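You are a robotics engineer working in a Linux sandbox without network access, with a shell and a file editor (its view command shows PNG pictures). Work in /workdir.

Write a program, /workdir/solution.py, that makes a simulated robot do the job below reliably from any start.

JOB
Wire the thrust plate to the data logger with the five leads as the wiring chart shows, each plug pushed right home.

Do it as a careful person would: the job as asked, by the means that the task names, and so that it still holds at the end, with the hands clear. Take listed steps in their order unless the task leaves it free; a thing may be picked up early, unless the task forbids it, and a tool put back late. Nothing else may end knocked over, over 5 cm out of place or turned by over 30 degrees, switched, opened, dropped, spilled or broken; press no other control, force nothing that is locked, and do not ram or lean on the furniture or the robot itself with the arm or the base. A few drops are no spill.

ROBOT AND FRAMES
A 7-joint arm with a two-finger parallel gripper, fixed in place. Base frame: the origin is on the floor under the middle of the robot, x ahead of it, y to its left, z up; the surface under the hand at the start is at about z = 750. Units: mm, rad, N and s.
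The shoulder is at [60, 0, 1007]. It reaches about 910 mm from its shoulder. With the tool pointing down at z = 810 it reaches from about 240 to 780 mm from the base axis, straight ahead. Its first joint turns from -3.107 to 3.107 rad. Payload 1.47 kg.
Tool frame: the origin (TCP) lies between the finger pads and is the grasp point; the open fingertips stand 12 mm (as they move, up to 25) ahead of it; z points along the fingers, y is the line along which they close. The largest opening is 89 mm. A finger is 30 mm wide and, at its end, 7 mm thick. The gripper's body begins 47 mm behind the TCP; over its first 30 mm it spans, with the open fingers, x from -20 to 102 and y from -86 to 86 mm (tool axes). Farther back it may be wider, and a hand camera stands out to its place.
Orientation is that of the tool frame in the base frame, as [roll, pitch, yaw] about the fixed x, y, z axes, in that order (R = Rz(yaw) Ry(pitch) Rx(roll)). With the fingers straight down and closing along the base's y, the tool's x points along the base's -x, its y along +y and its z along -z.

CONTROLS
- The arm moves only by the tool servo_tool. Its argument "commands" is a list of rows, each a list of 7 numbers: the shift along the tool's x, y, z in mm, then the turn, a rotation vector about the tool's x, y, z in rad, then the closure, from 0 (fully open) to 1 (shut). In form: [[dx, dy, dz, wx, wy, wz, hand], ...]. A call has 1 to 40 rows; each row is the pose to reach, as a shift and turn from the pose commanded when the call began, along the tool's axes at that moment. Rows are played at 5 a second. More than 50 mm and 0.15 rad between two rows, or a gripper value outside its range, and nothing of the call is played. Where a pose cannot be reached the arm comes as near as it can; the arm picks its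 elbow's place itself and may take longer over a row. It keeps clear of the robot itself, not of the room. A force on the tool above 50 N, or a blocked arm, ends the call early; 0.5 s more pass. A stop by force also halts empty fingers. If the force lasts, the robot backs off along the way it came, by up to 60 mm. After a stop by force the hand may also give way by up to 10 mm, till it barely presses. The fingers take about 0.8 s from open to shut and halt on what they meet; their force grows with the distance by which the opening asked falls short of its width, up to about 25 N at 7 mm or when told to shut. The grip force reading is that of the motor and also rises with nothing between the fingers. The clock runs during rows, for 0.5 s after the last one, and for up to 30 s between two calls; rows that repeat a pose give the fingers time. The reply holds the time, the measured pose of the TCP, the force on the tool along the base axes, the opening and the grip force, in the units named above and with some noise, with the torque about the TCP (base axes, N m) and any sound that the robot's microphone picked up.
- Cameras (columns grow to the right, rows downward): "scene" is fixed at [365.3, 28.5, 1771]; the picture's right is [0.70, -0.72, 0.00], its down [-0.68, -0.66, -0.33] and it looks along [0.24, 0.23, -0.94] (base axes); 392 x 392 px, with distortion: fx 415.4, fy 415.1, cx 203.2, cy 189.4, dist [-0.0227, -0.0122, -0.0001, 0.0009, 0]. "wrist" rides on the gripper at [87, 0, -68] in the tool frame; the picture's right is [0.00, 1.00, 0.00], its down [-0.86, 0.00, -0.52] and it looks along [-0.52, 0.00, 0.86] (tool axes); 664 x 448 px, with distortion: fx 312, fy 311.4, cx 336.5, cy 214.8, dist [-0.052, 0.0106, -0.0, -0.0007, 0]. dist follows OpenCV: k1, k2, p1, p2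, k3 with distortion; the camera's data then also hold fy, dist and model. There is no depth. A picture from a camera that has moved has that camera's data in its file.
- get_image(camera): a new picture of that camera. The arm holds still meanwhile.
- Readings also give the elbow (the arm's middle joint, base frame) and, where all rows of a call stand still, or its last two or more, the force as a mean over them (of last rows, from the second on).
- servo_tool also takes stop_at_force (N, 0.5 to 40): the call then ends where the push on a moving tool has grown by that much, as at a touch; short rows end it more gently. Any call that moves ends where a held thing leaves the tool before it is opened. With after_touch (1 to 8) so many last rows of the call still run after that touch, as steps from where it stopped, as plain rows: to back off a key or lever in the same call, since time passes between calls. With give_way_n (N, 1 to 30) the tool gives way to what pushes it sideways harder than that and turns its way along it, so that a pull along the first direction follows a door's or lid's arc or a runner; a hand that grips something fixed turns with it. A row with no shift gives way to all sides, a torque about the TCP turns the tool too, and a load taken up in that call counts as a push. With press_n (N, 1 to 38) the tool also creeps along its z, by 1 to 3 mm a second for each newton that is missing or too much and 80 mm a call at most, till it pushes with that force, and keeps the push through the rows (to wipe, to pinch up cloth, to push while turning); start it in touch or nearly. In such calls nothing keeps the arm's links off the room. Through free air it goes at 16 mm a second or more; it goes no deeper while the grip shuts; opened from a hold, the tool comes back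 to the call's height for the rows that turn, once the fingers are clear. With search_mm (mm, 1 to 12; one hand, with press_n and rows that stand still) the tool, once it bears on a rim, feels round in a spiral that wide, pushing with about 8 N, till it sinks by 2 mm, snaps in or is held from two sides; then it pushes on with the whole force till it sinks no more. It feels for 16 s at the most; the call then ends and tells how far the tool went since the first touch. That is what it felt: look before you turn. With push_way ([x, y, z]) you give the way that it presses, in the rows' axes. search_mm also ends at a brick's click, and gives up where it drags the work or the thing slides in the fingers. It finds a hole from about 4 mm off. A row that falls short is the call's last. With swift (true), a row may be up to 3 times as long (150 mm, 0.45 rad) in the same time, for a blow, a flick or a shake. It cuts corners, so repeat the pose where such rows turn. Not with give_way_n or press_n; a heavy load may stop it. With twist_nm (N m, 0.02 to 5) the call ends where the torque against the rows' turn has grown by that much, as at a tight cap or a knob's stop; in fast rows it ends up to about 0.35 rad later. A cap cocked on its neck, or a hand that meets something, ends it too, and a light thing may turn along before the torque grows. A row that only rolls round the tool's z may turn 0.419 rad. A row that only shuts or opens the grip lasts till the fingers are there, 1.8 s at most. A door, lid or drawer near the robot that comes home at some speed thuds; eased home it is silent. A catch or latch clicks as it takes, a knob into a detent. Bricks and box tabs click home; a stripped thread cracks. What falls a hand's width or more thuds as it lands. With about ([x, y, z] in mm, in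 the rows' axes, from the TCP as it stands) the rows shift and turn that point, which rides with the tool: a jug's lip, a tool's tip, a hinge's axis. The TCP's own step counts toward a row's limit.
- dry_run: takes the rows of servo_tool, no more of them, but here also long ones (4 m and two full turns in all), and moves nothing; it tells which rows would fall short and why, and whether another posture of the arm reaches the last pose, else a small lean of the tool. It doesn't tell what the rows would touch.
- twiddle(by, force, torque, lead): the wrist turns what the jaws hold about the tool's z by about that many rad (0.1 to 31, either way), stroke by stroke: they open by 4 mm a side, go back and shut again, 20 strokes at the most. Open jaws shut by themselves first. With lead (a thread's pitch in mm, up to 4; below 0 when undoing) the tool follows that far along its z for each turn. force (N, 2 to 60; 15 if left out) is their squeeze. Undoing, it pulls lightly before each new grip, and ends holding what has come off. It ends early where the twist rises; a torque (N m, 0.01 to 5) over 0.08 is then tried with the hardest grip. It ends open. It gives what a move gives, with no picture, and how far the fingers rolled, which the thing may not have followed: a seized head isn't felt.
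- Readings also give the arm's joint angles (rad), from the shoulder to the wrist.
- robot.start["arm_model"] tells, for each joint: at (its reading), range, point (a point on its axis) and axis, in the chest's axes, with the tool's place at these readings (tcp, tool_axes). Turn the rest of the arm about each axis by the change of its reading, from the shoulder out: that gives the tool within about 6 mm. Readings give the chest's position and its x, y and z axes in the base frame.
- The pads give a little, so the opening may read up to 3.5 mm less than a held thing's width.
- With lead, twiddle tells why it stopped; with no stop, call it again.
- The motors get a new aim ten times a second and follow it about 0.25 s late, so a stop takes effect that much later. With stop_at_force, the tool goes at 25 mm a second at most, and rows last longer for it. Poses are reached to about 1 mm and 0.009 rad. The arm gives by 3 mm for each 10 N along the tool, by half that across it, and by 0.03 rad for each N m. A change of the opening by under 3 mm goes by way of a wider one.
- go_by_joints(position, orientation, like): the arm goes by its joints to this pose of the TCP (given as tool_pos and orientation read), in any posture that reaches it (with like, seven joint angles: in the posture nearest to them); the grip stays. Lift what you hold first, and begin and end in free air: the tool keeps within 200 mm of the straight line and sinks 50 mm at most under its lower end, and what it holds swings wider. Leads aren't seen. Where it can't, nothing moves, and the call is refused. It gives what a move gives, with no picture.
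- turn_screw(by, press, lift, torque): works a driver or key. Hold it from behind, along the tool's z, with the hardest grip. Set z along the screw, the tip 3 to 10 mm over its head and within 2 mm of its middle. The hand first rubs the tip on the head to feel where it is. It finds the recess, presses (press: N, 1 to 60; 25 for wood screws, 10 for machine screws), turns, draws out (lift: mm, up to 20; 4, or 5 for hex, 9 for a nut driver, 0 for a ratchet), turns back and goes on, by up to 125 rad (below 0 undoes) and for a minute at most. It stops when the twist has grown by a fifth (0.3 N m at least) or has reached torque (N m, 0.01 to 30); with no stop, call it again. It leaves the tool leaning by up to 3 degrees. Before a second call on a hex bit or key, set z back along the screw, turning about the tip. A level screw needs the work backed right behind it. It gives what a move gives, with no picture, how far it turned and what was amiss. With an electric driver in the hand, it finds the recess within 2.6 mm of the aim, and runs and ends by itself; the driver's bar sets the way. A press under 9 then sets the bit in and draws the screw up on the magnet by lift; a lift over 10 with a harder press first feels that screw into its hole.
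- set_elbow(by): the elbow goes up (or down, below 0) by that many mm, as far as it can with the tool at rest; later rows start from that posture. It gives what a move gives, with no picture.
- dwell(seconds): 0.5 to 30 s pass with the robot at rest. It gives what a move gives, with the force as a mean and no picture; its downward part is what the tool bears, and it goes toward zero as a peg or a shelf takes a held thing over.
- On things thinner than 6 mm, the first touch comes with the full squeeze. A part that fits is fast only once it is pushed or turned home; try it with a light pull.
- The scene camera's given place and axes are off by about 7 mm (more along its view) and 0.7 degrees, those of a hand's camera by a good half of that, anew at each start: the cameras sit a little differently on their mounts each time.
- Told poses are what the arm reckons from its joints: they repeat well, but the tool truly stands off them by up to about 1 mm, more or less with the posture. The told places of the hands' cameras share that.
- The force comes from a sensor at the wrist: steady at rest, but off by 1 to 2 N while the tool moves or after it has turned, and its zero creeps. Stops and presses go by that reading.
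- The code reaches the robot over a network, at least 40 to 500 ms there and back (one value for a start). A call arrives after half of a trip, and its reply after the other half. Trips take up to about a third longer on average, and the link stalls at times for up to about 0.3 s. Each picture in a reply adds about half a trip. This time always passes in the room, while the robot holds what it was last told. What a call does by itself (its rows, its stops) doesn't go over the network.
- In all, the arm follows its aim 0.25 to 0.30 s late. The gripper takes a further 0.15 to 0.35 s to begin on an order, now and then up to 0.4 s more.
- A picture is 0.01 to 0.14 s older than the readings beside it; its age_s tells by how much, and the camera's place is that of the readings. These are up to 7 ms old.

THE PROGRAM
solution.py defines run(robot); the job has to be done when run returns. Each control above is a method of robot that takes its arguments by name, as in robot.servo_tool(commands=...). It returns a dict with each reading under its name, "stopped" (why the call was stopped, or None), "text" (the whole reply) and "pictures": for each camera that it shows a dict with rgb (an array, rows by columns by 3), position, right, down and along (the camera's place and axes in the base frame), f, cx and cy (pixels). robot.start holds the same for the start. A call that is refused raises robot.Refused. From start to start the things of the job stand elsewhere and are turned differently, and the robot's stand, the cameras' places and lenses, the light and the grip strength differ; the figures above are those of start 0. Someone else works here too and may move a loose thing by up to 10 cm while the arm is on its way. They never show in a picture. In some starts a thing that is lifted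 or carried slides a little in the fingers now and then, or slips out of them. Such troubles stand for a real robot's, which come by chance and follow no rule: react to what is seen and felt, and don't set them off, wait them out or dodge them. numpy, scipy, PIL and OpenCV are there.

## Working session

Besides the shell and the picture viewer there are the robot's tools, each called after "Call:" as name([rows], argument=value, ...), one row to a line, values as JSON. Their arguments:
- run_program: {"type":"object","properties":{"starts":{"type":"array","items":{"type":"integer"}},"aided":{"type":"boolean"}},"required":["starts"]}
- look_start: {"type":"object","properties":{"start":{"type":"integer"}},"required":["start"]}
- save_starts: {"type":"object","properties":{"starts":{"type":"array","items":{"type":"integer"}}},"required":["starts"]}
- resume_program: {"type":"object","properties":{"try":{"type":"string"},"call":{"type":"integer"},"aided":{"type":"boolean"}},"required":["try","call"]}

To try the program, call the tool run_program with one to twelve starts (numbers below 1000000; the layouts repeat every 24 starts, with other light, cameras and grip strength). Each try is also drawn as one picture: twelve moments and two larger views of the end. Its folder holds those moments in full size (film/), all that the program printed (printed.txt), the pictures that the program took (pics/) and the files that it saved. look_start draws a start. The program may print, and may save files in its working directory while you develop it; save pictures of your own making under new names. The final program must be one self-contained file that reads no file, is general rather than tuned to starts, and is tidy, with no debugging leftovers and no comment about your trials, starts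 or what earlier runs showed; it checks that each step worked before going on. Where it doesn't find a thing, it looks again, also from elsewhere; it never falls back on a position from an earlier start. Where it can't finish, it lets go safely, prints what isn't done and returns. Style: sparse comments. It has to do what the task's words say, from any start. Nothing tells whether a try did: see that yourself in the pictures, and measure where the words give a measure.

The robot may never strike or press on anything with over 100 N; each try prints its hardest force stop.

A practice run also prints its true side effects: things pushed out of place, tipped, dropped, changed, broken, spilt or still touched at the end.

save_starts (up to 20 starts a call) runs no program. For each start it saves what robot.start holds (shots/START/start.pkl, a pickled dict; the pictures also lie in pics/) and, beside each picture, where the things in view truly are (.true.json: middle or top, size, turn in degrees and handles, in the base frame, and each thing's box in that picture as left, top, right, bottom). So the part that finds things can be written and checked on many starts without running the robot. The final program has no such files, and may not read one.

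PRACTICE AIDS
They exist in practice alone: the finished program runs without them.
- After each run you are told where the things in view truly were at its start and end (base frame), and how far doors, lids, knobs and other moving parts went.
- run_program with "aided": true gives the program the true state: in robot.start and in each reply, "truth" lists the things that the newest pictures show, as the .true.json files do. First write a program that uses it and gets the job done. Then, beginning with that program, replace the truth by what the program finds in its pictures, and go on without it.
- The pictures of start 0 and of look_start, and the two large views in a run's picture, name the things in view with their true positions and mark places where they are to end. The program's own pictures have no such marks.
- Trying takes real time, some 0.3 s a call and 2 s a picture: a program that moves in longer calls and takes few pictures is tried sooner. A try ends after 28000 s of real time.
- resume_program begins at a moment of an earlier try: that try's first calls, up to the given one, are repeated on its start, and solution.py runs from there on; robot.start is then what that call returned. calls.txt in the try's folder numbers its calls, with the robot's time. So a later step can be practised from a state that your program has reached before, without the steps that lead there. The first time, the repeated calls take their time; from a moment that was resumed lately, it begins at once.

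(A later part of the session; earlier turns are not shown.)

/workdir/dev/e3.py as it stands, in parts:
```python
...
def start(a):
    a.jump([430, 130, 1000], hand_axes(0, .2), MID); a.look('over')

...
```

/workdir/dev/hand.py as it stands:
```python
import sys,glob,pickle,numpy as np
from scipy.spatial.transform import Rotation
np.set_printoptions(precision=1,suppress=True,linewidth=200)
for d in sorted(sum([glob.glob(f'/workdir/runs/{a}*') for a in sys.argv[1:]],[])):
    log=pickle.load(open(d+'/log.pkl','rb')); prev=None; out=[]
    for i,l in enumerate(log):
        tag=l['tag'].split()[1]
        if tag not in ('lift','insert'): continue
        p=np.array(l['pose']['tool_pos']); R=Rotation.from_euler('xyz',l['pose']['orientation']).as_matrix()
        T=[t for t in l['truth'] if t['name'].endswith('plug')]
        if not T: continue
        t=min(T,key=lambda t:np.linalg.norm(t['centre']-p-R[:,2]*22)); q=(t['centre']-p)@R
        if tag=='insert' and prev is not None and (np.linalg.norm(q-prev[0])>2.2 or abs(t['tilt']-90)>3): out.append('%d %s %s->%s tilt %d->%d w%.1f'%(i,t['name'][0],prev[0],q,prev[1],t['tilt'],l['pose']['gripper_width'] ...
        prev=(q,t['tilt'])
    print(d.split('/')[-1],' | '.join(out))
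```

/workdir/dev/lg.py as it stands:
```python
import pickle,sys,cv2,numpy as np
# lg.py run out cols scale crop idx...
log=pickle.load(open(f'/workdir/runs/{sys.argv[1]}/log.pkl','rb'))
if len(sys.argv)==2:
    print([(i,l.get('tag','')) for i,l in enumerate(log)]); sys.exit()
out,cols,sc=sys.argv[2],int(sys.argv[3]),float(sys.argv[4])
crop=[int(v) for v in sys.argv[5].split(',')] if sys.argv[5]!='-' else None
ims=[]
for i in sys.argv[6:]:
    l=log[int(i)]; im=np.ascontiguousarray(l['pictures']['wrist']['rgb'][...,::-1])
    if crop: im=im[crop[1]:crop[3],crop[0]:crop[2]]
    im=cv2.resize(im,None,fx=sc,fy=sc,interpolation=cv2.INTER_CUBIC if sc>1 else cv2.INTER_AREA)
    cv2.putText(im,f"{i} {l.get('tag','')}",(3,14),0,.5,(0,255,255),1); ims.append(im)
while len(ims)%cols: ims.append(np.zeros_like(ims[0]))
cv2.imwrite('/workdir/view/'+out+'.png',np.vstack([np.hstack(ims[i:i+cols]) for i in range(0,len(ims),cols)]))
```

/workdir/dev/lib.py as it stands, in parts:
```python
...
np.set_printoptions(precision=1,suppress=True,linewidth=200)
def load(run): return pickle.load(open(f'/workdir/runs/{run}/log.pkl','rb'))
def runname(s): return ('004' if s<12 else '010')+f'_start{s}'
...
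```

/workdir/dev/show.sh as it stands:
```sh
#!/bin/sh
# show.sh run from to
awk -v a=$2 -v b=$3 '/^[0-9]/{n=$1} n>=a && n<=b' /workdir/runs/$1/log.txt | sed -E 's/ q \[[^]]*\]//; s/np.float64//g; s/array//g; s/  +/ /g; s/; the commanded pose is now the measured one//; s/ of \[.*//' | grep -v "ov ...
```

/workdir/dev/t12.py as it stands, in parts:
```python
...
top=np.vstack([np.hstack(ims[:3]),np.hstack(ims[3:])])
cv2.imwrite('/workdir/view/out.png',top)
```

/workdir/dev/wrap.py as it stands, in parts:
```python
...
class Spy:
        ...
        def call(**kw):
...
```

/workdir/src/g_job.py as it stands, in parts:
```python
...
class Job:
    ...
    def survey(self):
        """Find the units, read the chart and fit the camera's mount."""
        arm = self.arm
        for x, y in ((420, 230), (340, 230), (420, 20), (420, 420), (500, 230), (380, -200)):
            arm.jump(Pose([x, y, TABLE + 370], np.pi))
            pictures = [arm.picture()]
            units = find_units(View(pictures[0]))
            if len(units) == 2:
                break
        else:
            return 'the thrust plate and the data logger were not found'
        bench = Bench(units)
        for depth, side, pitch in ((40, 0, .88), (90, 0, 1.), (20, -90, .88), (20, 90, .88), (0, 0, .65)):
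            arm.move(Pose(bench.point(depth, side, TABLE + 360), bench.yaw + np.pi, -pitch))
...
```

Call:
run_program(starts=[171,172,176,177,179,182,183,184,186,191], aided=true)

```text
start 171: the program ran to its end; ended at 432 s after 190 calls; force stops 0; side effects: none; picture: runs/013_start171/film.png
truly, at the start (base frame, mm): white lead middle [444.0, 178.0, 756.0]; white plug middle [480.0, 347.0, 757.0], turned -37.0 degrees; white plug middle [513.0, 6.0, 757.0], turned -146.0 degrees; red lead middle [492.0, 181.0, 753.0]; red plug middle [497.0, 475.0, 757.0], turned 179.0 degrees; red plug middle [491.0, -113.0, 757.0], turned 1.0 degrees; green lead middle [316.0, 91.0, 754.0]; green plug middle [307.0, 325.0, 758.0], turned 179.0 degrees; green plug middle [326.0, -143.0, 757.0], turned 1.0 degrees; blue lead middle [389.0, 195.0, 753.0]; blue plug middle [384.0, 489.0, 757.0], turned -179.0 degrees; blue plug middle [395.0, -100.0, 757.0], turned 1.0 degrees; yellow lead middle [324.0, 227.0, 754.0]; yellow plug middle [348.0, 459.0, 757.0], turned 176.0 degrees; yellow plug middle [328.0, -2.0, 758.0], turned 9.0 degrees; mug middle [590.0, -370.0, 972.0], turned -120.0 degrees
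truly, at the end (base frame, mm): white lead middle [417.0, 199.0, 771.0]; white plug middle [516.0, 246.0, 784.0], turned -90.0 degrees; white plug middle [516.0, 134.0, 785.0], turned -90.0 degrees; red lead middle [413.0, 240.0, 763.0]; red plug middle [518.0, 454.0, 784.0], turned 90.0 degrees; red plug middle [518.0, 30.0, 784.0], turned 90.0 degrees; green lead middle [423.0, 136.0, 774.0]; green plug middle [518.0, 298.0, 785.0], turned 90.0 degrees; green plug middle [518.0, -22.0, 785.0], turned 90.0 degrees; blue lead middle [411.0, 136.0, 764.0]; blue plug middle [518.0, 350.0, 784.0], turned 90.0 degrees; blue plug middle [518.0, -74.0, 784.0], turned 90.0 degrees; yellow lead middle [425.0, 238.0, 774.0]; yellow plug middle [518.0, 402.0, 784.0], turned 91.0 degrees; yellow plug middle [518.0, 82.0, 785.0], turned 89.0 degrees

start 172: the program ran to its end; ended at 477 s after 202 calls; force stops 0; side effects: none; picture: runs/013_start172/film.png
truly, at the start (base frame, mm): white lead middle [548.0, 227.0, 754.0]; white plug middle [517.0, 414.0, 757.0], turned -162.0 degrees; white plug middle [550.0, 35.0, 757.0], turned 0.0 degrees; red lead middle [544.0, 315.0, 753.0]; red plug middle [587.0, 606.0, 757.0], turned 171.0 degrees; red plug middle [479.0, 27.0, 757.0], turned -16.0 degrees; green lead middle [479.0, 310.0, 753.0]; green plug middle [502.0, 542.0, 757.0], turned 176.0 degrees; green plug middle [458.0, 77.0, 757.0], turned -6.0 degrees; blue lead middle [495.0, 250.0, 753.0]; blue plug middle [455.0, 541.0, 757.0], turned -177.0 degrees; blue plug middle [540.0, -41.0, 757.0], turned 4.0 degrees; yellow lead middle [371.0, 204.0, 753.0]; yellow plug middle [353.0, 438.0, 757.0], turned -175.0 degrees; yellow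 plug middle [390.0, -30.0, 757.0], turned 5.0 degrees; mug middle [640.0, -320.0, 972.0], turned -120.0 degrees
truly, at the end (base frame, mm): white lead middle [471.0, 231.0, 779.0]; white plug middle [567.0, 296.0, 784.0], turned 90.0 degrees; white plug middle [567.0, 184.0, 785.0], turned 90.0 degrees; red lead middle [471.0, 282.0, 764.0]; red plug middle [568.0, 504.0, 784.0], turned 90.0 degrees; red plug middle [568.0, 80.0, 784.0], turned 90.0 degrees; green lead middle [476.0, 192.0, 765.0]; green plug middle [568.0, 348.0, 784.0], turned 91.0 degrees; green plug middle [568.0, 28.0, 784.0], turned 90.0 degrees; blue lead middle [467.0, 198.0, 763.0]; blue plug middle [568.0, 400.0, 784.0], turned 90.0 degrees; blue plug middle [568.0, -24.0, 784.0], turned 90.0 degrees; yellow lead middle [476.0, 281.0, 785.0]; yellow plug middle [569.0, 452.0, 784.0], turned 90.0 degrees; yellow plug middle [568.0, 132.0, 784.0], turned 89.0 degrees

start 176: the program ran to its end; ended at 415 s after 190 calls; force stops 0; side effects: none; picture: runs/013_start176/film.png
truly, at the start (base frame, mm): white lead middle [547.0, 207.0, 753.0]; white plug middle [571.0, 399.0, 757.0], turned 168.0 degrees; white plug middle [540.0, 15.0, 757.0], turned -1.0 degrees; red lead middle [526.0, 275.0, 753.0]; red plug middle [553.0, 568.0, 757.0], turned 175.0 degrees; red plug middle [500.0, -19.0, 757.0], turned -5.0 degrees; green lead middle [443.0, 270.0, 754.0]; green plug middle [370.0, 486.0, 758.0], turned -150.0 degrees; green plug middle [461.0, 37.0, 757.0], turned 0.0 degrees; blue lead middle [443.0, 314.0, 753.0]; blue plug middle [464.0, 608.0, 757.0], turned 176.0 degrees; blue plug middle [426.0, 20.0, 757.0], turned -4.0 degrees; yellow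 lead middle [385.0, 355.0, 753.0]; yellow plug middle [381.0, 590.0, 757.0], turned -179.0 degrees; yellow plug middle [388.0, 121.0, 757.0], turned 1.0 degrees; mug middle [640.0, -270.0, 972.0], turned -120.0 degrees
truly, at the end (base frame, mm): white lead middle [467.0, 276.0, 767.0]; white plug middle [567.0, 346.0, 784.0], turned 90.0 degrees; white plug middle [566.0, 234.0, 784.0], turned 90.0 degrees; red lead middle [471.0, 338.0, 766.0]; red plug middle [568.0, 554.0, 784.0], turned 91.0 degrees; red plug middle [568.0, 130.0, 784.0], turned 89.0 degrees; green lead middle [476.0, 242.0, 766.0]; green plug middle [568.0, 398.0, 785.0], turned 90.0 degrees; green plug middle [568.0, 78.0, 784.0], turned 90.0 degrees; blue lead middle [462.0, 240.0, 763.0]; blue plug middle [569.0, 450.0, 784.0], turned 90.0 degrees; blue plug middle [568.0, 26.0, 785.0], turned 90.0 degrees; yellow lead middle [476.0, 338.0, 773.0]; yellow plug middle [568.0, 502.0, 785.0], turned 90.0 degrees; yellow plug middle [568.0, 182.0, 785.0], turned 90.0 degrees

start 177: the program ran to its end; ended at 475 s after 217 calls; force stops 0; side effects: none; picture: runs/013_start177/film.png
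truly, at the start (base frame, mm): white lead middle [522.0, 265.0, 753.0]; white plug middle [518.0, 458.0, 757.0], turned -179.0 degrees; white plug middle [526.0, 73.0, 757.0], turned 1.0 degrees; red lead middle [555.0, 228.0, 753.0]; red plug middle [554.0, 522.0, 757.0], turned -180.0 degrees; red plug middle [557.0, -67.0, 757.0], turned 0.0 degrees; green lead middle [490.0, 229.0, 753.0]; green plug middle [459.0, 462.0, 757.0], turned -172.0 degrees; green plug middle [521.0, -3.0, 757.0], turned 8.0 degrees; blue lead middle [425.0, 288.0, 753.0]; blue plug middle [407.0, 566.0, 757.0], turned -167.0 degrees; blue plug middle [427.0, 8.0, 758.0], turned 15.0 degrees; yellow lead middle [418.0, 143.0, 754.0]; yellow plug middle [390.0, 372.0, 757.0], turned -167.0 degrees; yellow plug middle [419.0, -90.0, 757.0], turned 2.0 degrees; mug middle [640.0, -320.0, 972.0], turned -120.0 degrees
truly, at the end (base frame, mm): white lead middle [466.0, 232.0, 766.0]; white plug middle [567.0, 296.0, 784.0], turned 90.0 degrees; white plug middle [566.0, 184.0, 785.0], turned 90.0 degrees; red lead middle [464.0, 286.0, 762.0]; red plug middle [568.0, 504.0, 784.0], turned 90.0 degrees; red plug middle [568.0, 80.0, 784.0], turned 90.0 degrees; green lead middle [478.0, 187.0, 767.0]; green plug middle [568.0, 348.0, 784.0], turned 90.0 degrees; green plug middle [568.0, 28.0, 785.0], turned 90.0 degrees; blue lead middle [465.0, 182.0, 767.0]; blue plug middle [568.0, 400.0, 785.0], turned 90.0 degrees; blue plug middle [568.0, -24.0, 784.0], turned 90.0 degrees; yellow lead middle [475.0, 286.0, 771.0]; yellow plug middle [568.0, 451.0, 784.0], turned 91.0 degrees; yellow plug middle [568.0, 132.0, 784.0], turned 90.0 degrees

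start 179: the program ran to its end; ended at 413 s after 175 calls; force stops 0; side effects: none; picture: runs/013_start179/film.png
truly, at the start (base frame, mm): white lead middle [589.0, 182.0, 753.0]; white plug middle [580.0, 375.0, 757.0], turned -178.0 degrees; white plug middle [597.0, -11.0, 757.0], turned 2.0 degrees; red lead middle [532.0, 278.0, 753.0]; red plug middle [505.0, 571.0, 757.0], turned -179.0 degrees; red plug middle [560.0, -16.0, 757.0], turned 4.0 degrees; green lead middle [527.0, 292.0, 754.0]; green plug middle [575.0, 516.0, 757.0], turned 179.0 degrees; green plug middle [490.0, 67.0, 757.0], turned 1.0 degrees; blue lead middle [458.0, 257.0, 753.0]; blue plug middle [453.0, 551.0, 757.0], turned -179.0 degrees; blue plug middle [463.0, -38.0, 757.0], turned 1.0 degrees; yellow lead middle [424.0, 301.0, 753.0]; yellow plug middle [419.0, 535.0, 757.0], turned -179.0 degrees; yellow plug middle [430.0, 67.0, 757.0], turned 1.0 degrees; mug middle [690.0, -320.0, 972.0], turned -120.0 degrees
truly, at the end (base frame, mm): white lead middle [522.0, 215.0, 768.0]; white plug middle [617.0, 296.0, 784.0], turned 90.0 degrees; white plug middle [617.0, 184.0, 784.0], turned 90.0 degrees; red lead middle [513.0, 284.0, 762.0]; red plug middle [619.0, 504.0, 784.0], turned 90.0 degrees; red plug middle [618.0, 80.0, 784.0], turned 89.0 degrees; green lead middle [524.0, 186.0, 770.0]; green plug middle [618.0, 347.0, 784.0], turned 91.0 degrees; green plug middle [618.0, 28.0, 784.0], turned 89.0 degrees; blue lead middle [509.0, 186.0, 764.0]; blue plug middle [619.0, 400.0, 784.0], turned 90.0 degrees; blue plug middle [618.0, -24.0, 784.0], turned 90.0 degrees; yellow lead middle [526.0, 289.0, 772.0]; yellow plug middle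 [618.0, 452.0, 785.0], turned 90.0 degrees; yellow plug middle [618.0, 132.0, 785.0], turned 90.0 degrees

start 182: the program ran to its end; ended at 678 s after 331 calls; force stops 0; side effects: none; picture: runs/013_start182/film.png
truly, at the start (base frame, mm): white lead middle [508.0, 216.0, 758.0]; white plug middle [517.0, 409.0, 758.0], turned 105.0 degrees; white plug middle [482.0, 25.0, 758.0], turned -109.0 degrees; red lead middle [558.0, 206.0, 753.0]; red plug middle [544.0, 494.0, 757.0], turned -164.0 degrees; red plug middle [545.0, -84.0, 757.0], turned 2.0 degrees; green lead middle [469.0, 211.0, 753.0]; green plug middle [480.0, 445.0, 757.0], turned 177.0 degrees; green plug middle [458.0, -23.0, 757.0], turned -3.0 degrees; blue lead middle [431.0, 229.0, 753.0]; blue plug middle [456.0, 522.0, 757.0], turned 175.0 degrees; blue plug middle [406.0, -64.0, 757.0], turned -5.0 degrees; yellow lead middle [365.0, 241.0, 753.0]; yellow plug middle [359.0, 476.0, 757.0], turned -178.0 degrees; yellow plug middle [371.0, 7.0, 757.0], turned 2.0 degrees
truly, at the end (base frame, mm): white lead middle [468.0, 245.0, 771.0]; white plug middle [567.0, 296.0, 784.0], turned -153.0 degrees; white plug middle [567.0, 184.0, 785.0], turned 21.0 degrees; red lead middle [461.0, 283.0, 762.0]; red plug middle [568.0, 504.0, 784.0], turned 91.0 degrees; red plug middle [568.0, 80.0, 784.0], turned 90.0 degrees; green lead middle [477.0, 187.0, 766.0]; green plug middle [568.0, 348.0, 784.0], turned 91.0 degrees; green plug middle [568.0, 28.0, 784.0], turned 90.0 degrees; blue lead middle [458.0, 191.0, 765.0]; blue plug middle [568.0, 399.0, 784.0], turned 91.0 degrees; blue plug middle [568.0, -24.0, 784.0], turned 88.0 degrees; yellow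 lead middle [420.0, 234.0, 759.0]; yellow plug middle [426.0, 441.0, 757.0], turned 159.0 degrees; yellow plug middle [568.0, 132.0, 784.0], turned 90.0 degrees
Not done: the yellow plug is not home in socket B.

start 183: the program ran to its end; ended at 558 s after 245 calls; force stops 0; side effects: none; picture: runs/013_start183/film.png
truly, at the start (base frame, mm): white lead middle [497.0, 190.0, 753.0]; white plug middle [503.0, 383.0, 759.0], turned 177.0 degrees; white plug middle [504.0, -3.0, 757.0], turned 3.0 degrees; red lead middle [471.0, 209.0, 753.0]; red plug middle [446.0, 502.0, 757.0], turned -177.0 degrees; red plug middle [497.0, -85.0, 757.0], turned 5.0 degrees; green lead middle [368.0, 77.0, 753.0]; green plug middle [417.0, 307.0, 757.0], turned 168.0 degrees; green plug middle [316.0, -152.0, 757.0], turned -14.0 degrees; blue lead middle [439.0, 255.0, 753.0]; blue plug middle [510.0, 538.0, 757.0], turned 174.0 degrees; blue plug middle [375.0, -31.0, 757.0], turned -14.0 degrees; yellow lead middle [319.0, 197.0, 753.0]; yellow plug middle [314.0, 431.0, 757.0], turned -179.0 degrees; yellow plug middle [323.0, -37.0, 757.0], turned 1.0 degrees
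truly, at the end (base frame, mm): white lead middle [415.0, 185.0, 767.0]; white plug middle [517.0, 246.0, 784.0], turned 90.0 degrees; white plug middle [516.0, 134.0, 784.0], turned 90.0 degrees; red lead middle [416.0, 232.0, 761.0]; red plug middle [518.0, 454.0, 784.0], turned 91.0 degrees; red plug middle [518.0, 30.0, 784.0], turned 90.0 degrees; green lead middle [426.0, 135.0, 768.0]; green plug middle [518.0, 298.0, 785.0], turned 91.0 degrees; green plug middle [518.0, -22.0, 785.0], turned 90.0 degrees; blue lead middle [410.0, 137.0, 763.0]; blue plug middle [518.0, 350.0, 785.0], turned 90.0 degrees; blue plug middle [518.0, -74.0, 784.0], turned 89.0 degrees; yellow lead middle [425.0, 238.0, 772.0]; yellow plug middle [518.0, 402.0, 784.0], turned 90.0 degrees; yellow plug middle [518.0, 82.0, 784.0], turned 90.0 degrees

start 184: the program ran to its end; ended at 442 s after 190 calls; force stops 0; side effects: none; picture: runs/013_start184/film.png
truly, at the start (base frame, mm): white lead middle [558.0, 242.0, 753.0]; white plug middle [573.0, 434.0, 757.0], turned 178.0 degrees; white plug middle [547.0, 50.0, 757.0], turned -1.0 degrees; red lead middle [536.0, 364.0, 753.0]; red plug middle [569.0, 657.0, 757.0], turned 174.0 degrees; red plug middle [504.0, 71.0, 757.0], turned -6.0 degrees; green lead middle [457.0, 357.0, 753.0]; green plug middle [471.0, 591.0, 757.0], turned 177.0 degrees; green plug middle [443.0, 123.0, 757.0], turned -3.0 degrees; blue lead middle [487.0, 307.0, 753.0]; blue plug middle [525.0, 599.0, 757.0], turned 173.0 degrees; blue plug middle [449.0, 15.0, 757.0], turned -7.0 degrees; yellow lead middle [368.0, 248.0, 753.0]; yellow plug middle [357.0, 482.0, 757.0], turned -177.0 degrees; yellow plug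 middle [379.0, 14.0, 757.0], turned 3.0 degrees
truly, at the end (base frame, mm): white lead middle [465.0, 285.0, 767.0]; white plug middle [566.0, 346.0, 785.0], turned 90.0 degrees; white plug middle [567.0, 234.0, 784.0], turned 90.0 degrees; red lead middle [465.0, 339.0, 762.0]; red plug middle [568.0, 554.0, 784.0], turned 90.0 degrees; red plug middle [569.0, 130.0, 784.0], turned 90.0 degrees; green lead middle [479.0, 237.0, 768.0]; green plug middle [568.0, 398.0, 784.0], turned 90.0 degrees; green plug middle [568.0, 78.0, 785.0], turned 90.0 degrees; blue lead middle [461.0, 236.0, 763.0]; blue plug middle [568.0, 450.0, 784.0], turned 91.0 degrees; blue plug middle [568.0, 26.0, 784.0], turned 90.0 degrees; yellow lead middle [475.0, 339.0, 772.0]; yellow plug middle [568.0, 502.0, 785.0], turned 90.0 degrees; yellow plug middle [568.0, 182.0, 784.0], turned 90.0 degrees

start 186: the program ran to its end; ended at 683 s after 358 calls; force stops 0; side effects: none; picture: runs/013_start186/film.png
truly, at the start (base frame, mm): white lead middle [537.0, 318.0, 753.0]; white plug middle [529.0, 511.0, 757.0], turned -178.0 degrees; white plug middle [546.0, 126.0, 757.0], turned 2.0 degrees; red lead middle [502.0, 307.0, 753.0]; red plug middle [499.0, 602.0, 757.0], turned -179.0 degrees; red plug middle [506.0, 13.0, 757.0], turned 1.0 degrees; green lead middle [469.0, 291.0, 753.0]; green plug middle [474.0, 525.0, 757.0], turned 179.0 degrees; green plug middle [464.0, 56.0, 757.0], turned -1.0 degrees; blue lead middle [415.0, 306.0, 753.0]; blue plug middle [421.0, 600.0, 757.0], turned 179.0 degrees; blue plug middle [410.0, 11.0, 757.0], turned -1.0 degrees; yellow lead middle [377.0, 290.0, 753.0]; yellow plug middle [378.0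, 525.0, 757.0], turned 180.0 degrees; yellow plug middle [376.0, 56.0, 757.0], turned 0.0 degrees
truly, at the end (base frame, mm): white lead middle [468.0, 326.0, 767.0]; white plug middle [567.0, 396.0, 784.0], turned 90.0 degrees; white plug middle [566.0, 284.0, 784.0], turned 90.0 degrees; red lead middle [463.0, 387.0, 763.0]; red plug middle [568.0, 604.0, 784.0], turned 91.0 degrees; red plug middle [568.0, 180.0, 784.0], turned 90.0 degrees; green lead middle [477.0, 285.0, 765.0]; green plug middle [568.0, 448.0, 785.0], turned 90.0 degrees; green plug middle [568.0, 128.0, 784.0], turned 90.0 degrees; blue lead middle [458.0, 291.0, 765.0]; blue plug middle [568.0, 500.0, 785.0], turned 90.0 degrees; blue plug middle [568.0, 76.0, 785.0], turned 90.0 degrees; yellow lead middle [406.0, 317.0, 759.0]; yellow plug middle [407.0, 514.0, 757.0], turned 154.0 degrees; yellow plug middle [568.0, 232.0, 784.0], turned 90.0 degrees
Not done: the yellow plug is not home in socket B.

start 191: the program ran to its end; ended at 1085 s after 499 calls; force stops 0; side effects: none; picture: runs/013_start191/film.png
truly, at the start (base frame, mm): white lead middle [521.0, 181.0, 755.0]; white plug middle [528.0, 372.0, 757.0], turned 176.0 degrees; white plug middle [564.0, 3.0, 758.0], turned 34.0 degrees; red lead middle [533.0, 208.0, 753.0]; red plug middle [553.0, 499.0, 757.0], turned 177.0 degrees; red plug middle [528.0, -83.0, 757.0], turned 1.0 degrees; green lead middle [455.0, 290.0, 753.0]; green plug middle [456.0, 524.0, 757.0], turned 180.0 degrees; green plug middle [455.0, 55.0, 757.0], turned 0.0 degrees; blue lead middle [431.0, 259.0, 753.0]; blue plug middle [421.0, 553.0, 757.0], turned -178.0 degrees; blue plug middle [441.0,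 -35.0, 757.0], turned 2.0 degrees; yellow lead middle [383.0, 229.0, 753.0]; yellow plug middle [369.0, 463.0, 757.0], turned -177.0 degrees; yellow plug middle [396.0, -5.0, 757.0], turned 3.0 degrees; mug middle [640.0, -320.0, 972.0], turned -120.0 degrees
truly, at the end (base frame, mm): white lead middle [475.0, 172.0, 763.0]; white plug middle [567.0, 296.0, 785.0], turned 90.0 degrees; white plug middle [528.0, 11.0, 758.0], turned 45.0 degrees; red lead middle [498.0, 264.0, 754.0]; red plug middle [564.0, 544.0, 757.0], turned 170.0 degrees; red plug middle [515.0, -5.0, 757.0], turned 32.0 degrees; green lead middle [480.0, 179.0, 762.0]; green plug middle [567.0, 346.0, 784.0], turned 95.0 degrees; green plug middle [568.0, 28.0, 784.0], turned 90.0 degrees; blue lead middle [461.0, 185.0, 762.0]; blue plug middle [569.0, 400.0, 784.0], turned 91.0 degrees; blue plug middle [568.0, -24.0, 784.0], turned 90.0 degrees; yellow lead middle [476.0, 289.0, 769.0]; yellow plug middle [568.0, 452.0, 785.0], turned 90.0 degrees; yellow plug middle [568.0, 132.0, 784.0], turned 90.0 degrees
Not done: the red plug is not home in socket 2.
Not done: the red plug is not home in socket A.
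Not done: the white plug is not home in socket OUT.
```

```bash
cd /workdir; python3 dev/sum.py 013; python3 dev/hand.py 013
```

```text
013_start171 431s w+@12 TOW | w-@29 | r-@44 PUTDOWN | r-@57 | r+@72 PUTDOWN | [81 put_down>move STOP the force on the tool change] PUTDOWN | r+@85 | b-@100 | b+@115 | y+@130 | y-@145 | g+@160 | g-@175
013_start172 476s w+@12 | g+@27 | r-@42 | r+@57 PUTDOWN | [66 put_down>move STOP the force on the tool change] PUTDOWN | r+@70 | b+@85 | w-@100 PUTDOWN jump | w-@114 | g-@129 | b-@144 PUTDOWN | b-@157 | y-@172 | y+@187
013_start176 415s w-@12 PUTDOWN | w-@25 TOW | w+@42 | r-@57 | r+@72 PUTDOWN | r+@85 | b+@100 | g-@115 | b-@130 | g+@145 | y-@160 | y+@175
013_start177 475s w+@12 | w-@27 | [31 take>move STOP the force on the tool change] | w-@34 | [38 take>move STOP the force on the tool change] | w-@41 PINCH | [48 drag>move STOP the force on the tool change] cable w3.2 | g+@55 | r+@70 PUTDOWN | r+@83 jump | r-@99 PUTDOWN | r-@112 | w-@127 | y-@142 | y+@157 | g-@172 | b-@187 | b+@202
013_start179 412s w-@12 PUTDOWN | [21 put_down>move STOP the force on the tool change] PUTDOWN | w-@25 | w+@40 | g+@55 | [59 take>move STOP the force on the tool change] | r-@70 | g-@85 | r+@100 | b-@115 | b+@130 | y-@145 | y+@160
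013_start182 678s w+@12 w15.1 | r-@27 PUTDOWN | r-@40 | g+@55 | w-@70 w14.7 | g-@85 | b+@100 | r+@115 PUTDOWN | [123 put_down>move STOP the held thing left the tool] PUTDOWN | r+@128 PUTDOWN | r+@141 | b-@156 | y-@171 | y+@186 | y+@192 | y+@198 PINCH | [205 drag>move STOP the force on the tool change] cable w3.1 | y+@212 PUTDOWN | y+@229 PUTDOWN | y+@246 PUTDOWN | y+@263 PUTDOWN | y+@280 PUTDOWN | y+@297 PUTDOWN | y+@314 PUTDOWN | [327 put_down>move STOP the force on the tool change] PUTDOWN
013_start183 557s w-@12 PUTDOWN | [21 put_down>move STOP the force on the tool change] PUTDOWN | w-@25 jump | r-@41 PUTDOWN | r-@54 | r+@69 | w+@84 PUTDOWN | [93 put_down>move STOP the force on the tool change] PUTDOWN | w+@97 | b+@112 | b+@117 | b+@122 PINCH | [129 drag>move STOP the force on the tool change] cable w0.0 | g+@136 | b+@151 | b-@156 | b+@171 PINCH | [178 drag>move STOP the force on the tool change] cable w3.0 | g-@185 | y-@200 | b+@215 | y+@230
013_start184 441s w-@12 PUTDOWN | w-@25 TOW | w+@42 | b+@57 | g+@72 | r+@87 PUTDOWN | r+@100 | r-@115 | g-@130 | b-@145 | y-@160 | y+@175
013_start186 682s w-@12 PUTDOWN | w-@25 | w+@40 | [44 take>move STOP the force on the tool change] | w+@47 | [51 take>move STOP the force on the tool change] | w+@54 PINCH | [61 drag>move STOP the force on the tool change] cable w2.8 | r-@68 | g-@83 | r+@98 | w+@113 | g+@128 | b+@143 | b-@158 | y-@173 | y+@188 PUTDOWN | y+@205 PUTDOWN | y+@222 PUTDOWN | y+@239 PUTDOWN | y+@256 PUTDOWN | y+@273 PUTDOWN | y+@290 PUTDOWN | y+@307 PUTDOWN | y+@324 PUTDOWN | y+@341 PUTDOWN
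013_start191 1085s w+@12 TOW | g+@29 | b+@44 | y-@59 | y+@74 PUTDOWN | y+@91 PUTDOWN | y+@108 PUTDOWN | y+@125 PUTDOWN | y+@142 PUTDOWN | y+@159 PUTDOWN | g-@176 | b-@191 | y+@206 PUTDOWN | r-@223 nograsp PINCH0 | r-@227 nograsp PINCH0 | r-@231 nograsp PINCH0 | y+@235 PUTDOWN | r-@252 nograsp PINCH0 | y+@256 PUTDOWN | w-@273 nograsp PINCH0 | w-@277 nograsp PINCH0 | w-@281 nograsp PINCH0 | r+@285 nograsp PINCH | [292 drag>move STOP the force on the tool change] cable w2.6 | [295 drag>move STOP the force on the tool change] | r+@303 nograsp PINCH0 | r+@311 nograsp PINCH0 | r-@319 nograsp PINCH0 | y+@327 jump | w-@347 nograsp PINCH0 | r+@355 nograsp PINCH0 | r-@363 nograsp PINCH0 | w-@371 nograsp PINCH0 | r+@379 nograsp PINCH0 | r-@387 nograsp PINCH0 | w-@395 nograsp PINCH0 | r+@403 nograsp PINCH0 | r-@411 nograsp PINCH0 | w-@419 nograsp PINCH0 | r+@427 nograsp PINCH0 | r-@435 nograsp PINCH0 | w-@443 nograsp PINCH0 | r+@451 nograsp PINCH0 | r-@459 nograsp PINCH0 | w-@467 nograsp PINCH0 | r+@475 nograsp PINCH0 | w-@483 nograsp PINCH0 | r+@491 nograsp PINCH0
013_start171 
013_start172 
013_start176 
013_start177 
013_start179 
013_start182 
013_start183 
013_start184 
013_start186 
013_start191 
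```

```bash
cd /workdir && dev/show.sh 013_start186 189 204 200; grep -A3 "insert PIC" runs/013_start186/log.txt | tail -4 | cut -c1-200; dev/show.sh 013_start182 186 228 170 | grep -v "PIC\|STOCK"; python3 dev/lg.py 013_start186 | tr '(' '\n' | grep " '\(188\|190\|195\|197\|4[0-9]\|5[0-9]\) " | tr '\n' ' '
```

```text
190 connect>look_at PIC 52
 PLUG [378.2 528.6 757.5] 74.3 0.96 (([74.3, 17.2, -0. ]), 27, ([16.8, -0. , 28.8]), (3.0))
191 take>move t 407.6 [376. 518.9 870.8] [74.2 17.2 -0.1] F [0. 0.4 0.2] w 26.8 
192 take>move t 412.2 [375.6 519. 779.4] [74.2 17.2 -0.1] F [0. 0.2 0.1] w 26.8 
193 take>grip t 413.8 [375.6 519. 779.4] [74.2 17.2 -0.1] F [-0.1 0.1 0.3] w 17.2 
194 lift>move t 415.2 [375. 519. 830.] [74.2 17.2 -0.1] F [0. 0.1 0.2] w 17.2 
195 connect>lift PIC 53
196 insert>move t 416.1 [383.5 520.2 830. ] [70.3 17.2 -0. ] F [-0.2 0.3 -0.1] w 17.2 {'out of reach, approached as far as the arm can': 'row 1 (row 1: joint 1 at its end (1 is at the shoulder); short
197 connect>insert PIC 54
198 insert>move t 416.9 [385.4 519.5 830.6] [69.5 17.3 0. ] F [-0.3 0.2 -0.4] w 17.2 {'out of reach, approached as far as the arm can': 'row 1 (row 1: joint 1 at its end (1 is at the shoulder); short 
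199 insert>move t 418.1 [372.7 519.6 829.9] [68.6 17.3 0. ] F [0.1 0.5 0.2] w 17.2 {'out of reach, approached as far as the arm can': 'row 3 (row 3: joint 1 at its end (1 is at the shoulder); short by
200 put_down>move t 419.2 [394.5 508.7 830.1] [73.9 17.3 0.1] F [ 0.1 -0.3 0.2] w 17.2 
201 put_down>move t 422.2 [392.3 508.4 780.4] [74.3 17.2 0.1] F [0.1 0.1 0. ] w 17.2 
202 put_down>grip t 423.6 [392.3 508.4 780.5] [74.3 17.2 0.1] F [0.1 0.2 0. ] w 26.8 
203 rise>move t 425.2 [392.1 509.3 875. ] [74.3 17.2 0.1] F [0. 0. 0.1] w 26.8 
350 connect>insert PIC 90
351 insert>move t 671.0 [420.4 511.1 831.5] [53.8 17.7 -0. ] F [ 0.  -0.1 -0.4] w 17.2 q [ 3.1 -1.4 -1.6  1.8 -1.6  1.3  0.8]  {'out of reach, approached as far as the arm can': 'row 1 (row 1: joint 1
352 insert>move t 672.4 [410.5 510.7 831.1] [51.8 17.7 -0.1] F [ 0.1 -0.1 -0.2] w 17.2 q [ 3.1 -1.4 -1.6  1.8 -1.6  1.3  0.8]  {'out of reach, approached as far as the arm can': 'row 3 (row 3: joint 1
353 put_down>move t 673.7 [402.4 503.7 831.4] [63.9 17.3  0.2] F [-0.1  0.   0.2] w 16.8 q [ 3.  -1.4 -1.6  1.8 -1.6  1.3  0.6]  
 CHOOSE ('yellow', 1) [358.1 477.5 757.5] 92.0
 PLUG [359. 476.5 757.5] 90.7 0.95 (([90.7, 2.3, -0. ]), 27, ([21.2, 0. , 20.4]), (1.8))
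189 take>move t 414.0 [358.6 466.4 870.1] [91. 2.8 -0.2] F [ 0.2 -0.1 0. ] w 26.9 
190 take>move t 414.8 [358.6 466.5 870.2] [91. 2.8 -0.2] F [0. 0.1 0. ] w 26.9 {'out of reach, approached as far as the arm can': 'row 1 (row 1: joint 1 at its end (1 is 
 CHOOSE ('yellow', 1) [358.3 477.7 757.5] 93.0
 PLUG [359.1 476.4 757.5] 90.4 0.96 (([90.4, 2.3, -0. ]), 27, ([21.2, 0. , 20.4]), (1.8))
195 take>move t 426.7 [359.8 466.8 870.5] [90.3 2.6 0.2] F [-0.1 0. 0.1] w 26.9 
196 take>move t 427.7 [358.8 466.6 866.1] [90.3 2.7 0.1] F [ 0.1 0. -0.1] w 26.9 {'out of reach, approached as far as the arm can': 'row 2 (row 2: joint 1 at its end (1 i
 CHOOSE ('yellow', 1) [358.3 477.2 757.5] 93.0
 PLUG [359. 476.4 757.5] 90.7 0.95 (([90.7, 2.3, -0. ]), 27, ([21.2, -0. , 20.4]), (1.8))
 PINCH (([359.6, 436.4, 774.7]), ([91.5, 0. , 0. ]))
 STRIPE 0.965493381023407 [359.7 429.4 753. ]
203 drag>move t 440.5 [359.8 437. 869.7] [91.7 -0.1 0.1] F [-0.2 0. -0.3] w 18.1 
204 drag>move t 445.1 [359.6 436. 779.4] [91.4 -0. -0.1] F [0.1 0.2 0.2] w 18.1 
205 drag>move t 447.2 [360. 436.3 775. ] [91.4 -0. -0.1] F [-0.2 0. 0.2] w 18.1 stopped in row 8: the force on the tool changed by as much as was asked; the commanded pos
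206 drag>move t 448.2 [360. 436.2 775. ] [91.4 -0. -0.1] F [-0.1 0.1 0.2] w 18.1 
207 drag>grip t 449.8 [359.9 436.3 776. ] [91.4 -0. -0.1] F [0. 0. 0.] w 3.1 
NOTE cable w3.1
208 drag>move t 454.0 [424.9 412.6 778.2] [91.4 -0. -0.1] F [ 0.2 -0.1 -0.1] w 3.1 
209 drag>grip t 455.4 [424.9 412.6 778.3] [91.4 -0. -0.1] F [ 0. -0.1 0.1] w 18.5 
210 rise>move t 457.0 [424.8 412. 875.4] [91.4 -0. -0.1] F [ 0. 0. -0.2] w 18.5 
 CHOOSE ('yellow', 1) [425.3 455.1 757.5] 83.0
 PLUG [426. 453.7 757.5] 81.4 0.95 (([81.4, 2.3, -0. ]), 27, ([21.2, 0. , 20.4]), (1.8))
215 take>move t 468.2 [424.9 446.1 870.2] [81.5 2.3 0.1] F [-0.4 0.4 0.1] w 27.3 
216 take>move t 472.8 [425.5 446.2 777. ] [81.5 2.4 0.1] F [ 0. -0.2 0.2] w 27.3 
217 take>grip t 474.4 [425.5 446.1 776.9] [81.5 2.4 0.1] F [ 0. -0.2 0.1] w 17.2 
218 lift>move t 475.8 [424.4 446.3 827.5] [81.5 2.4 0.1] F [ 0. -0.2 -0.3] w 17.2 
220 insert>move t 478.0 [469. 446.4 826.4] [43.9 2.5 0.1] F [-0.7 0.1 0.1] w 16.8 {'out of reach, approached as far as the arm can': 'row 7 (row 7: joint 1 at its end (1 
222 insert>move t 478.9 [471.8 446.7 825.3] [42.5 2.4 0.1] F [-0.7 0.1 -0.1] w 16.8 {'out of reach, approached as far as the arm can': 'row 1 (row 1: joint 1 at its end (
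223 insert>move t 480.3 [469.4 446. 826.2] [33.8 2.5 0.1] F [-0.8 0.2 -0.2] w 16.8 {'out of reach, approached as far as the arm can': 'row 4 (row 4: joint 1 at its end (1
224 put_down>move t 483.1 [423. 431.6 826.7] [81.5 2.4 -0.1] F [ 0. -0.3 -0.3] w 17.2 
225 put_down>move t 485.9 [422.5 431. 777.5] [81.4 2.4 -0.1] F [0. 0.1 0. ] w 17.2 
226 put_down>grip t 487.3 [422.5 431. 777.5] [81.5 2.4 -0.1] F [0. 0.1 0.1] w 26.9 
227 rise>move t 488.9 [422.7 431.2 875. ] [81.5 2.4 -0.1] F [0. 0.4 0. ] w 26.9 
12, '40 overlook'),  13, '42 look_at'),  14, '47 overlook'),  15, '49 look_at'),  16, '54 overlook'),  17, '56 look_at'),  18, '58 look_at'),  51, '188 overlook'),  52, '190 look_at'),  53, '195 lift'),  54, '197 insert'),  
```

```bash
cd /workdir && for r in 186 182 171 191; do echo $r; grep "overlook>\(move\|jump\)" runs/013_start$r/log.txt | head -22 | sed -E 's/^([0-9]+) [a-z_]*>([a-z]+).* q (\[[^]]*\]).*/\1\2\3/; s/  +/ /g' | tr '\n' ' '; echo; done; grep -c REFUSED runs/013*/log.txt | tr '\n' ' '; sed -n '/^158 /,/^189 /p' runs/013_start186/log.txt | grep " q " | sed -E 's/^([0-9]+) ([a-z_>]*) t [0-9.]+ (\[[^]]*\]) (\[[^]]*\]).* q (\[[^]]*\]).*/\1 \2 \3 \4 \5/; s/  +/ /g' | head -14; python3 - <<'EOF'
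import pickle
s=pickle.load(open('/workdir/shots/0/start.pkl','rb'))
print(s['arm_model'])
EOF
```

```text
186
11move[ 0.3 -0.2 0.6 1.9 -0.2 1.1 0.9] 24move[ 0.3 -0.1 0.5 1.9 -0.2 1.2 0.9] 39move[ 0.2 -0.2 0.7 1.9 -0.2 1.1 0.9] 46move[ 0.3 -0.2 0.6 1.9 -0.2 1.1 0.9] 53move[ 0.4 -0.1 0.5 1.9 -0.2 1.2 0.9] 67move[ 0.3 -0.1 0.5 1.9 -0.2 1.1 0.9] 82move[ 0.1 -0.2 0.7 1.9 -0.2 1.1 0.9] 97move[-0.2 -0.3 1. 1.9 -0. 1.1 0.8] 112move[ 0.6 -0.1 0.3 1.9 -0.3 1.2 1. ] 127move[ 0.8 -0.1 0.1 1.9 -0.3 1.2 1. ] 142move[ 1.2 -0.1 -0.2 1.9 -0.3 1.2 1. ] 157move[ 1.5 -0.1 -0.6 1.9 -0.4 1.2 1.1] 172move[ 1.9 -0.2 -0.9 1.9 -0.5 1.2 1.1] 187move[ 2.3 -0.4 -1.2 1.9 -0.7 1.3 1.3] 204move[ 2.7 -0.9 -1.1 1.8 -1.1 1.8 1.5] 221move[ 2.7 -0.9 -1.1 1.8 -1.2 1.8 1.5] 238move[ 2.7 -1. -1.1 1.8 -1.2 1.8 1.6] 255move[ 2.7 -0.9 -1.1 1.8 -1.2 1.8 1.5] 272move[ 2.8 -1. -1.1 1.8 -1.2 1.9 1.6] 289move[ 2.7 -1. -1.1 1.8 -1.2 1.8 1.5] 306move[ 2.7 -1. -1.1 1.8 -1.2 1.8 1.6] 323move[ 2.8 -1. -1.1 1.8 -1.3 1.9 1.6] 
182
11move[-0.1 -0.5 0.7 2.1 0.2 1.1 0.5] 26move[ 0.5 -0.4 0.2 2.1 -0.1 1.1 0.7] 39move[ 0.4 -0.4 0.3 2.1 -0.1 1.1 0.7] 54move[ 0.1 -0.4 0.5 2.1 0. 1.1 0.6] 69move[ 0.6 -0.4 0.1 2.1 -0.2 1.1 0.8] 84move[ 0.3 -0.4 0.3 2.1 -0.1 1.1 0.7] 99move[ 0.1 -0.4 0.5 2.1 0. 1.1 0.6] 114move[ 0.6 -0.4 0.1 2.1 -0.2 1.1 0.8] 127move[ 0.8 -0.4 -0. 2.1 -0.3 1.1 0.8] 140move[ 1. -0.4 -0.2 2.1 -0.4 1.2 0.9] 155move[ 1.8 -0.6 -0.8 2.1 -0.7 1.4 1.2] 170move[ 1.9 -0.6 -0.8 2.1 -0.8 1.4 1.2] 185move[ 1.9 -0.7 -0.8 2.1 -0.8 1.4 1.2] 191move[ 2.2 -0.8 -0.9 2. -1. 1.6 1.4] 197move[ 2.2 -0.9 -0.9 2. -1. 1.6 1.4] 211move[ 2.2 -0.9 -0.9 2. -1. 1.6 1.4] 228move[ 2.4 -1.1 -0.9 2. -1.1 1.8 1.5] 245move[ 2.3 -1. -0.9 2. -1.1 1.8 1.5] 262move[ 2.3 -1. -0.9 2. -1.1 1.8 1.5] 279move[ 2.4 -1. -0.9 2. -1.1 1.8 1.5] 296move[ 2.4 -1.1 -0.9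 2. -1.2 1.9 1.5] 313move[ 2.4 -1. -0.9 2. -1.1 1.8 1.5] 
171
11move[-0.1 -0.8 0.6 2.3 0.3 1.2 0.3] 28move[ 0.2 -0.7 0.4 2.3 0.1 1.2 0.5] 43move[ 0.2 -0.7 0.4 2.3 0.1 1.2 0.5] 56move[ 0.1 -0.7 0.5 2.3 0.2 1.2 0.4] 71move[-0.1 -0.8 0.6 2.3 0.3 1.2 0.3] 84move[ 0.2 -0.7 0.4 2.3 0.1 1.2 0.5] 99move[ 1. -0.6 -0.2 2.3 -0.4 1.2 0.9] 114move[ 0.8 -0.6 -0. 2.3 -0.3 1.2 0.8] 129move[ 1.6 -0.8 -0.6 2.3 -0.7 1.4 1.2] 144move[ 1.9 -0.9 -0.7 2.2 -0.9 1.6 1.4] 159move[ 1.9 -0.9 -0.7 2.2 -0.8 1.6 1.3] 174move[ 2.1 -1. -0.7 2.2 -1. 1.8 1.4] 189move[ 2. -1. -0.7 2.2 -0.9 1.7 1.4] 
191
11move[-0.1 -0.5 0.7 2.1 0.2 1.1 0.5] 28move[ 0.5 -0.4 0.2 2.1 -0.2 1.1 0.8] 43move[ 1.1 -0.4 -0.2 2.1 -0.4 1.2 0.9] 58move[ 1.5 -0.5 -0.6 2.1 -0.6 1.3 1.1] 73move[ 1.7 -0.5 -0.7 2.1 -0.6 1.3 1.1] 90move[ 2.3 -1. -0.9 2. -1.1 1.8 1.4] 107move[ 2.3 -1. -0.9 2. -1.1 1.8 1.4] 124move[ 2.3 -1. -0.9 2. -1.1 1.8 1.4] 141move[ 2.4 -1. -0.9 2. -1.1 1.8 1.5] 158move[ 2.4 -1.1 -0.9 2. -1.2 1.8 1.5] 175move[ 2.4 -1.1 -0.9 2. -1.2 1.9 1.5] 190move[ 2.3 -1. -0.9 2. -1.1 1.8 1.4] 205move[ 2.3 -1. -0.9 2. -1.1 1.7 1.4] 222move[ 2.3 -1. -0.9 2. -1.1 1.8 1.5] 226move[ 2.3 -1. -0.9 2. -1.1 1.8 1.5] 230move[ 2.3 -1. -0.9 2. -1.1 1.8 1.5] 234move[ 2.3 -1. -0.9 2. -1.1 1.8 1.5] 251move[ 2.3 -1. -0.9 2. -1.1 1.8 1.5] 255move[ 2.4 -1. -0.9 2. -1.1 1.8 1.5] 272move[ 2.4 -1.1 -0.9 2. -1.2 1.9 1.5] 276move[ 2.4 -1.1 -0.9 2. -1.2 1.9 1.5] 280move[ 2.4 -1.1 -0.9 2. -1.2 1.9 1.5] 
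runs/013_start171/log.txt:0 runs/013_start172/log.txt:0 runs/013_start176/log.txt:0 runs/013_start177/log.txt:0 runs/013_start179/log.txt:0 runs/013_start182/log.txt:0 runs/013_start183/log.txt:0 runs/013_start184/log.txt:0 runs/013_start186/log.txt:0 runs/013_start191/log.txt:0 159 look_at>move [403.9 73.7 889.3] [-84.6 11.2 0.1] [ 1.2 -0.4 -0.8 2.5 -0.5 1. 2.2]
161 take>move [411.2 11.9 870.5] [-82.6 2.5 0. ] [ 1.1 -0.5 -1. 2.6 -0.6 0.9 1.9]
162 take>move [411.3 12.6 777.4] [-82.5 2.5 0.1] [ 1.8 -0.1 -1.7 2.7 -0.3 0.5 1.7]
163 take>grip [411.3 12.5 777.4] [-82.5 2.5 0.1] [ 1.8 -0.1 -1.7 2.7 -0.3 0.5 1.7]
164 lift>move [411. 12.2 827.3] [-82.5 2.5 0.1] [ 1.2 -0.3 -1.2 2.6 -0.5 0.7 1.9]
166 insert>move [517.2 75.5 828.6] [0. 2.2 0.3] [ 2.1 -0.5 -1.9 2.2 -0.7 0.8 0.7]
168 insert>move [539.8 74.1 804.3] [ 0.4 2.3 -0.2] [ 2.2 -0.6 -2. 2.2 -0.8 0.8 0.7]
169 push_home>push [561.8 75.7 805.1] [-0. -0. -0.1] [ 2.3 -0.7 -2. 2. -0.8 0.9 0.7]
170 insert>grip [561.8 75.8 805. ] [-0. -0. -0.1] [ 2.3 -0.7 -2. 2. -0.8 0.9 0.7]
171 retreat>move [562.2 76. 874.7] [-0. -0. -0.2] [ 2.2 -0.6 -1.9 2. -0.7 1.1 0.6]
172 overlook>move [ 408.2 352.9 1096.8] [ 0.1 19.9 -0.1] [ 1.9 -0.2 -0.9 1.9 -0.5 1.2 1.1]
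174 look_at>move [378.6 127. 889.2] [-90.8 11.2 0.2] [ 1.4 -0.4 -0.9 2.5 -0.6 1.1 2.5]
176 take>move [377. 64.5 871. ] [-90.2 2.3 0. ] [ 1.3 -0.6 -1. 2.6 -0.7 1. 2.3]
177 take>move [377.2 63.7 776.9] [-90.1 2.3 -0. ] [ 1.6 -0.3 -1.5 2.7 -0.7 0.6 2.3]
{'at': [-0.48642, -0.0829, 0.08168, 1.69838, 0.00733, 1.52594, 2.73842], 'range': [[-3.05433, 3.05433], [-2.02458, 2.05949], [-3.05433, 3.05433], [-0.05236, 3.15905], [-3.05433, 3.05433], [-1.65806, 3.10669], [-3.05433, 3.05433]], 'point': [[60.0, 0.0, 0.0], [60.0, 0.0, 0.0], [38.6, 11.3, 292.0], [86.7, -9.3, 296.3], [404.5, -145.1, 358.3], [404.5, -145.1, 358.3], [474.4, -175.0, 261.3]], 'axis': [[0.0, 0.0, 1.0], [0.4674, 0.884, 0.0], [-0.0731, 0.0387, 0.9966], [0.394, 0.9191, -0.0068], [0.9181, -0.3939, -0.045], [0.3943, 0.919, 0.0006], [0.0, 0.0007, -1.0]], 'slides': [False, False, False, False, False, False, False], 'tcp': [474.4, -174.9, 111.5], 'tool_axes': [[-1.0, 0.0022, 0.0], [0.0022, 1.0, 0.0007], [0.0, 0.0007, -1.0]]}
```

```bash
cd /workdir && for a in "177 29 31" "186 42 44" "179 57 59" "183 114 131"; do set -- $a; dev/show.sh 013_start$1 $2 $3 175 | grep -v "STOCK\|overlook"; done; cat > dev/pv.py <<'EOF'
import pickle,sys,cv2,numpy as np
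# pv.py cols scale run:call[:x0,y0,x1,y1] ...
cols,sc=int(sys.argv[1]),float(sys.argv[2]); ims=[]; cache={}
import glob
for a in sys.argv[3:]:
    p=a.split(':'); d=sorted(glob.glob(f'/workdir/runs/*start{p[0]}'))[-1]
    log=cache.setdefault(d,None) or pickle.load(open(d+'/log.pkl','rb')); cache[d]=log
    l=min(log,key=lambda l:abs(int(l['tag'].split()[0])-int(p[1]))); im=np.ascontiguousarray(l['pictures']['wrist']['rgb'][...,::-1])
    if len(p)>2:
        c=[int(v) for v in p[2].split(',')]; im=im[c[1]:c[3],c[0]:c[2]]
    im=cv2.resize(im,(int(664*sc),int(664*sc*im.shape[0]/im.shape[1])),interpolation=cv2.INTER_CUBIC if 664*sc>im.shape[1] else cv2.INTER_AREA)
    cv2.putText(im,f"{p[0]} {l['tag']}",(3,14),0,.5,(0,255,255),1); ims.append(im)
h=max(i.shape[0] for i in ims); ims=[np.pad(i,((0,h-i.shape[0]),(0,0),(0,0))) for i in ims]
while len(ims)%cols: ims.append(np.zeros_like(ims[0]))
cv2.imwrite('/workdir/view/out.png',np.vstack([np.hstack(ims[i:i+cols]) for i in range(0,len(ims),cols)]))
EOF
python3 dev/pv.py 3 .68 177:29:170,0,500,230 186:42:170,0,500,230 179:57:170,0,500,230 183:114:170,0,500,230 183:112:0,0,400,270 183:126:170,0,500,230 191:12:230,0,664,290 191:29:230,0,664,290 191:223:230,0,664,290
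```

```text
29 connect>look_at PIC 10
 PLUG [541.1 19.6 757.5] -78.5 0.97 (([-78.5, 25.8, 7.4]), 23, ([12.8, 0. , 34.9]), (11.0))
30 take>move t 65.8 [536.1 31.7 869.9] [-78.6 25.4 7.5] F [-0.5 0. 0.4] w 22.7 
31 take>move t 70.1 [535.7 31. 788.4] [-78.6 25.9 7.7] F [-0.2 0.2 0.7] w 22.7 stopped in row 19: the force on the tool changed by as much as was asked; the commanded pose now
42 connect>look_at PIC 13
 PLUG [540.3 532.3 757.5] 70.6 0.96 (([70.6, 25.8, -0. ]), 23, ([13.9, 0. , 32.7]), (4.9))
43 take>move t 93.8 [535.7 520.3 870.6] [70.7 26. -0.2] F [-0.4 0.5 0.5] w 22.8 
44 take>move t 98.1 [536.7 520.9 786.8] [70.6 25.7 0.1] F [-2.3 -0.9 2. ] w 22.8 stopped in row 19: the force on the tool changed by as much as was asked; the commanded pose n
57 connect>look_at PIC 17
 PLUG [576. 516. 757.5] 86.6 0.98 (([86.6, 9.7, -0. ]), 23, ([19.5, 0. , 24.9]), (2.9))
58 take>move t 138.0 [575.2 507.2 870. ] [86.5 10. -0. ] F [0. 0.3 0. ] w 23.6 
59 take>move t 143.0 [575.7 506.9 781.2] [86.4 9.7 -0.1] F [-0.6 -0.4 0.6] w 23.2 stopped in row 20: the force on the tool changed by as much as was asked; the commanded pose 
114 connect>look_at PIC 31
 PLUG [510.8 538.4 757.5] 74.8 0.98 (([74.8, 2.3, -0. ]), 23, ([21.2, -0. , 20.4]), (3.0))
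115 take>move t 272.6 [486.7 474.4 887.2] [74.9 10.4 -0. ] F [0. 0.1 0.2] w 22.8 {'out of reach, approached as far as the arm can': 'row 1 (row 1: joint 1 at its end (1 is at 
 CHOOSE ('blue', 1) [511.2 540.2 757.5] 75.0
119 connect>look_at PIC 33
 PLUG [511.1 538.6 757.5] 74.4 0.98 (([74.4, 2.3, -0. ]), 27, ([21.2, -0. , 20.4]), (3.1))
120 take>move t 283.9 [485.6 476.8 887.9] [75.5 10.6 0.1] F [-0.1 0.2 0. ] w 27.0 {'out of reach, approached as far as the arm can': 'row 1 (row 1: joint 1 at its end (1 is at
 CHOOSE ('blue', 1) [511.2 539.9 757.5] 75.0
124 connect>look_at PIC 35
 PLUG [511.1 538.2 757.5] 74.6 0.98 (([74.6, 2.3, -0. ]), 27, ([21.2, 0. , 20.4]), (3.1))
 PINCH (([475.2, 408.3, 774.7]), ([69.6, 0. , 0. ]))
126 drag>look_at PIC 36
 STRIPE 0.9888142943382263 [475.4 408.3 753. ]
127 drag>move t 298.1 [475.3 409.3 870.4] [69.5 -0. 0. ] F [-0.3 0.6 -0.3] w 17.9 
128 drag>move t 302.8 [475.5 407.6 779.6] [69.5 -0. 0. ] F [ 0. -0.2 0.4] w 17.9 
129 drag>move t 304.2 [475.4 407.6 778.9] [69.5 -0. -0.1] F [-0.1 0. 0. ] w 17.9 stopped in row 4: the force on the tool changed by as much as was asked; the commanded pose no
130 drag>move t 305.4 [475.5 407.7 779. ] [69.5 -0. 0. ] F [-0.4 -0.2 0.4] w 17.9 
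131 drag>grip t 306.9 [475.5 407.7 779. ] [69.5 -0. 0. ] F [ 0.1 -0.1 -0.2] w 0.0 
NOTE cable w0.0
```

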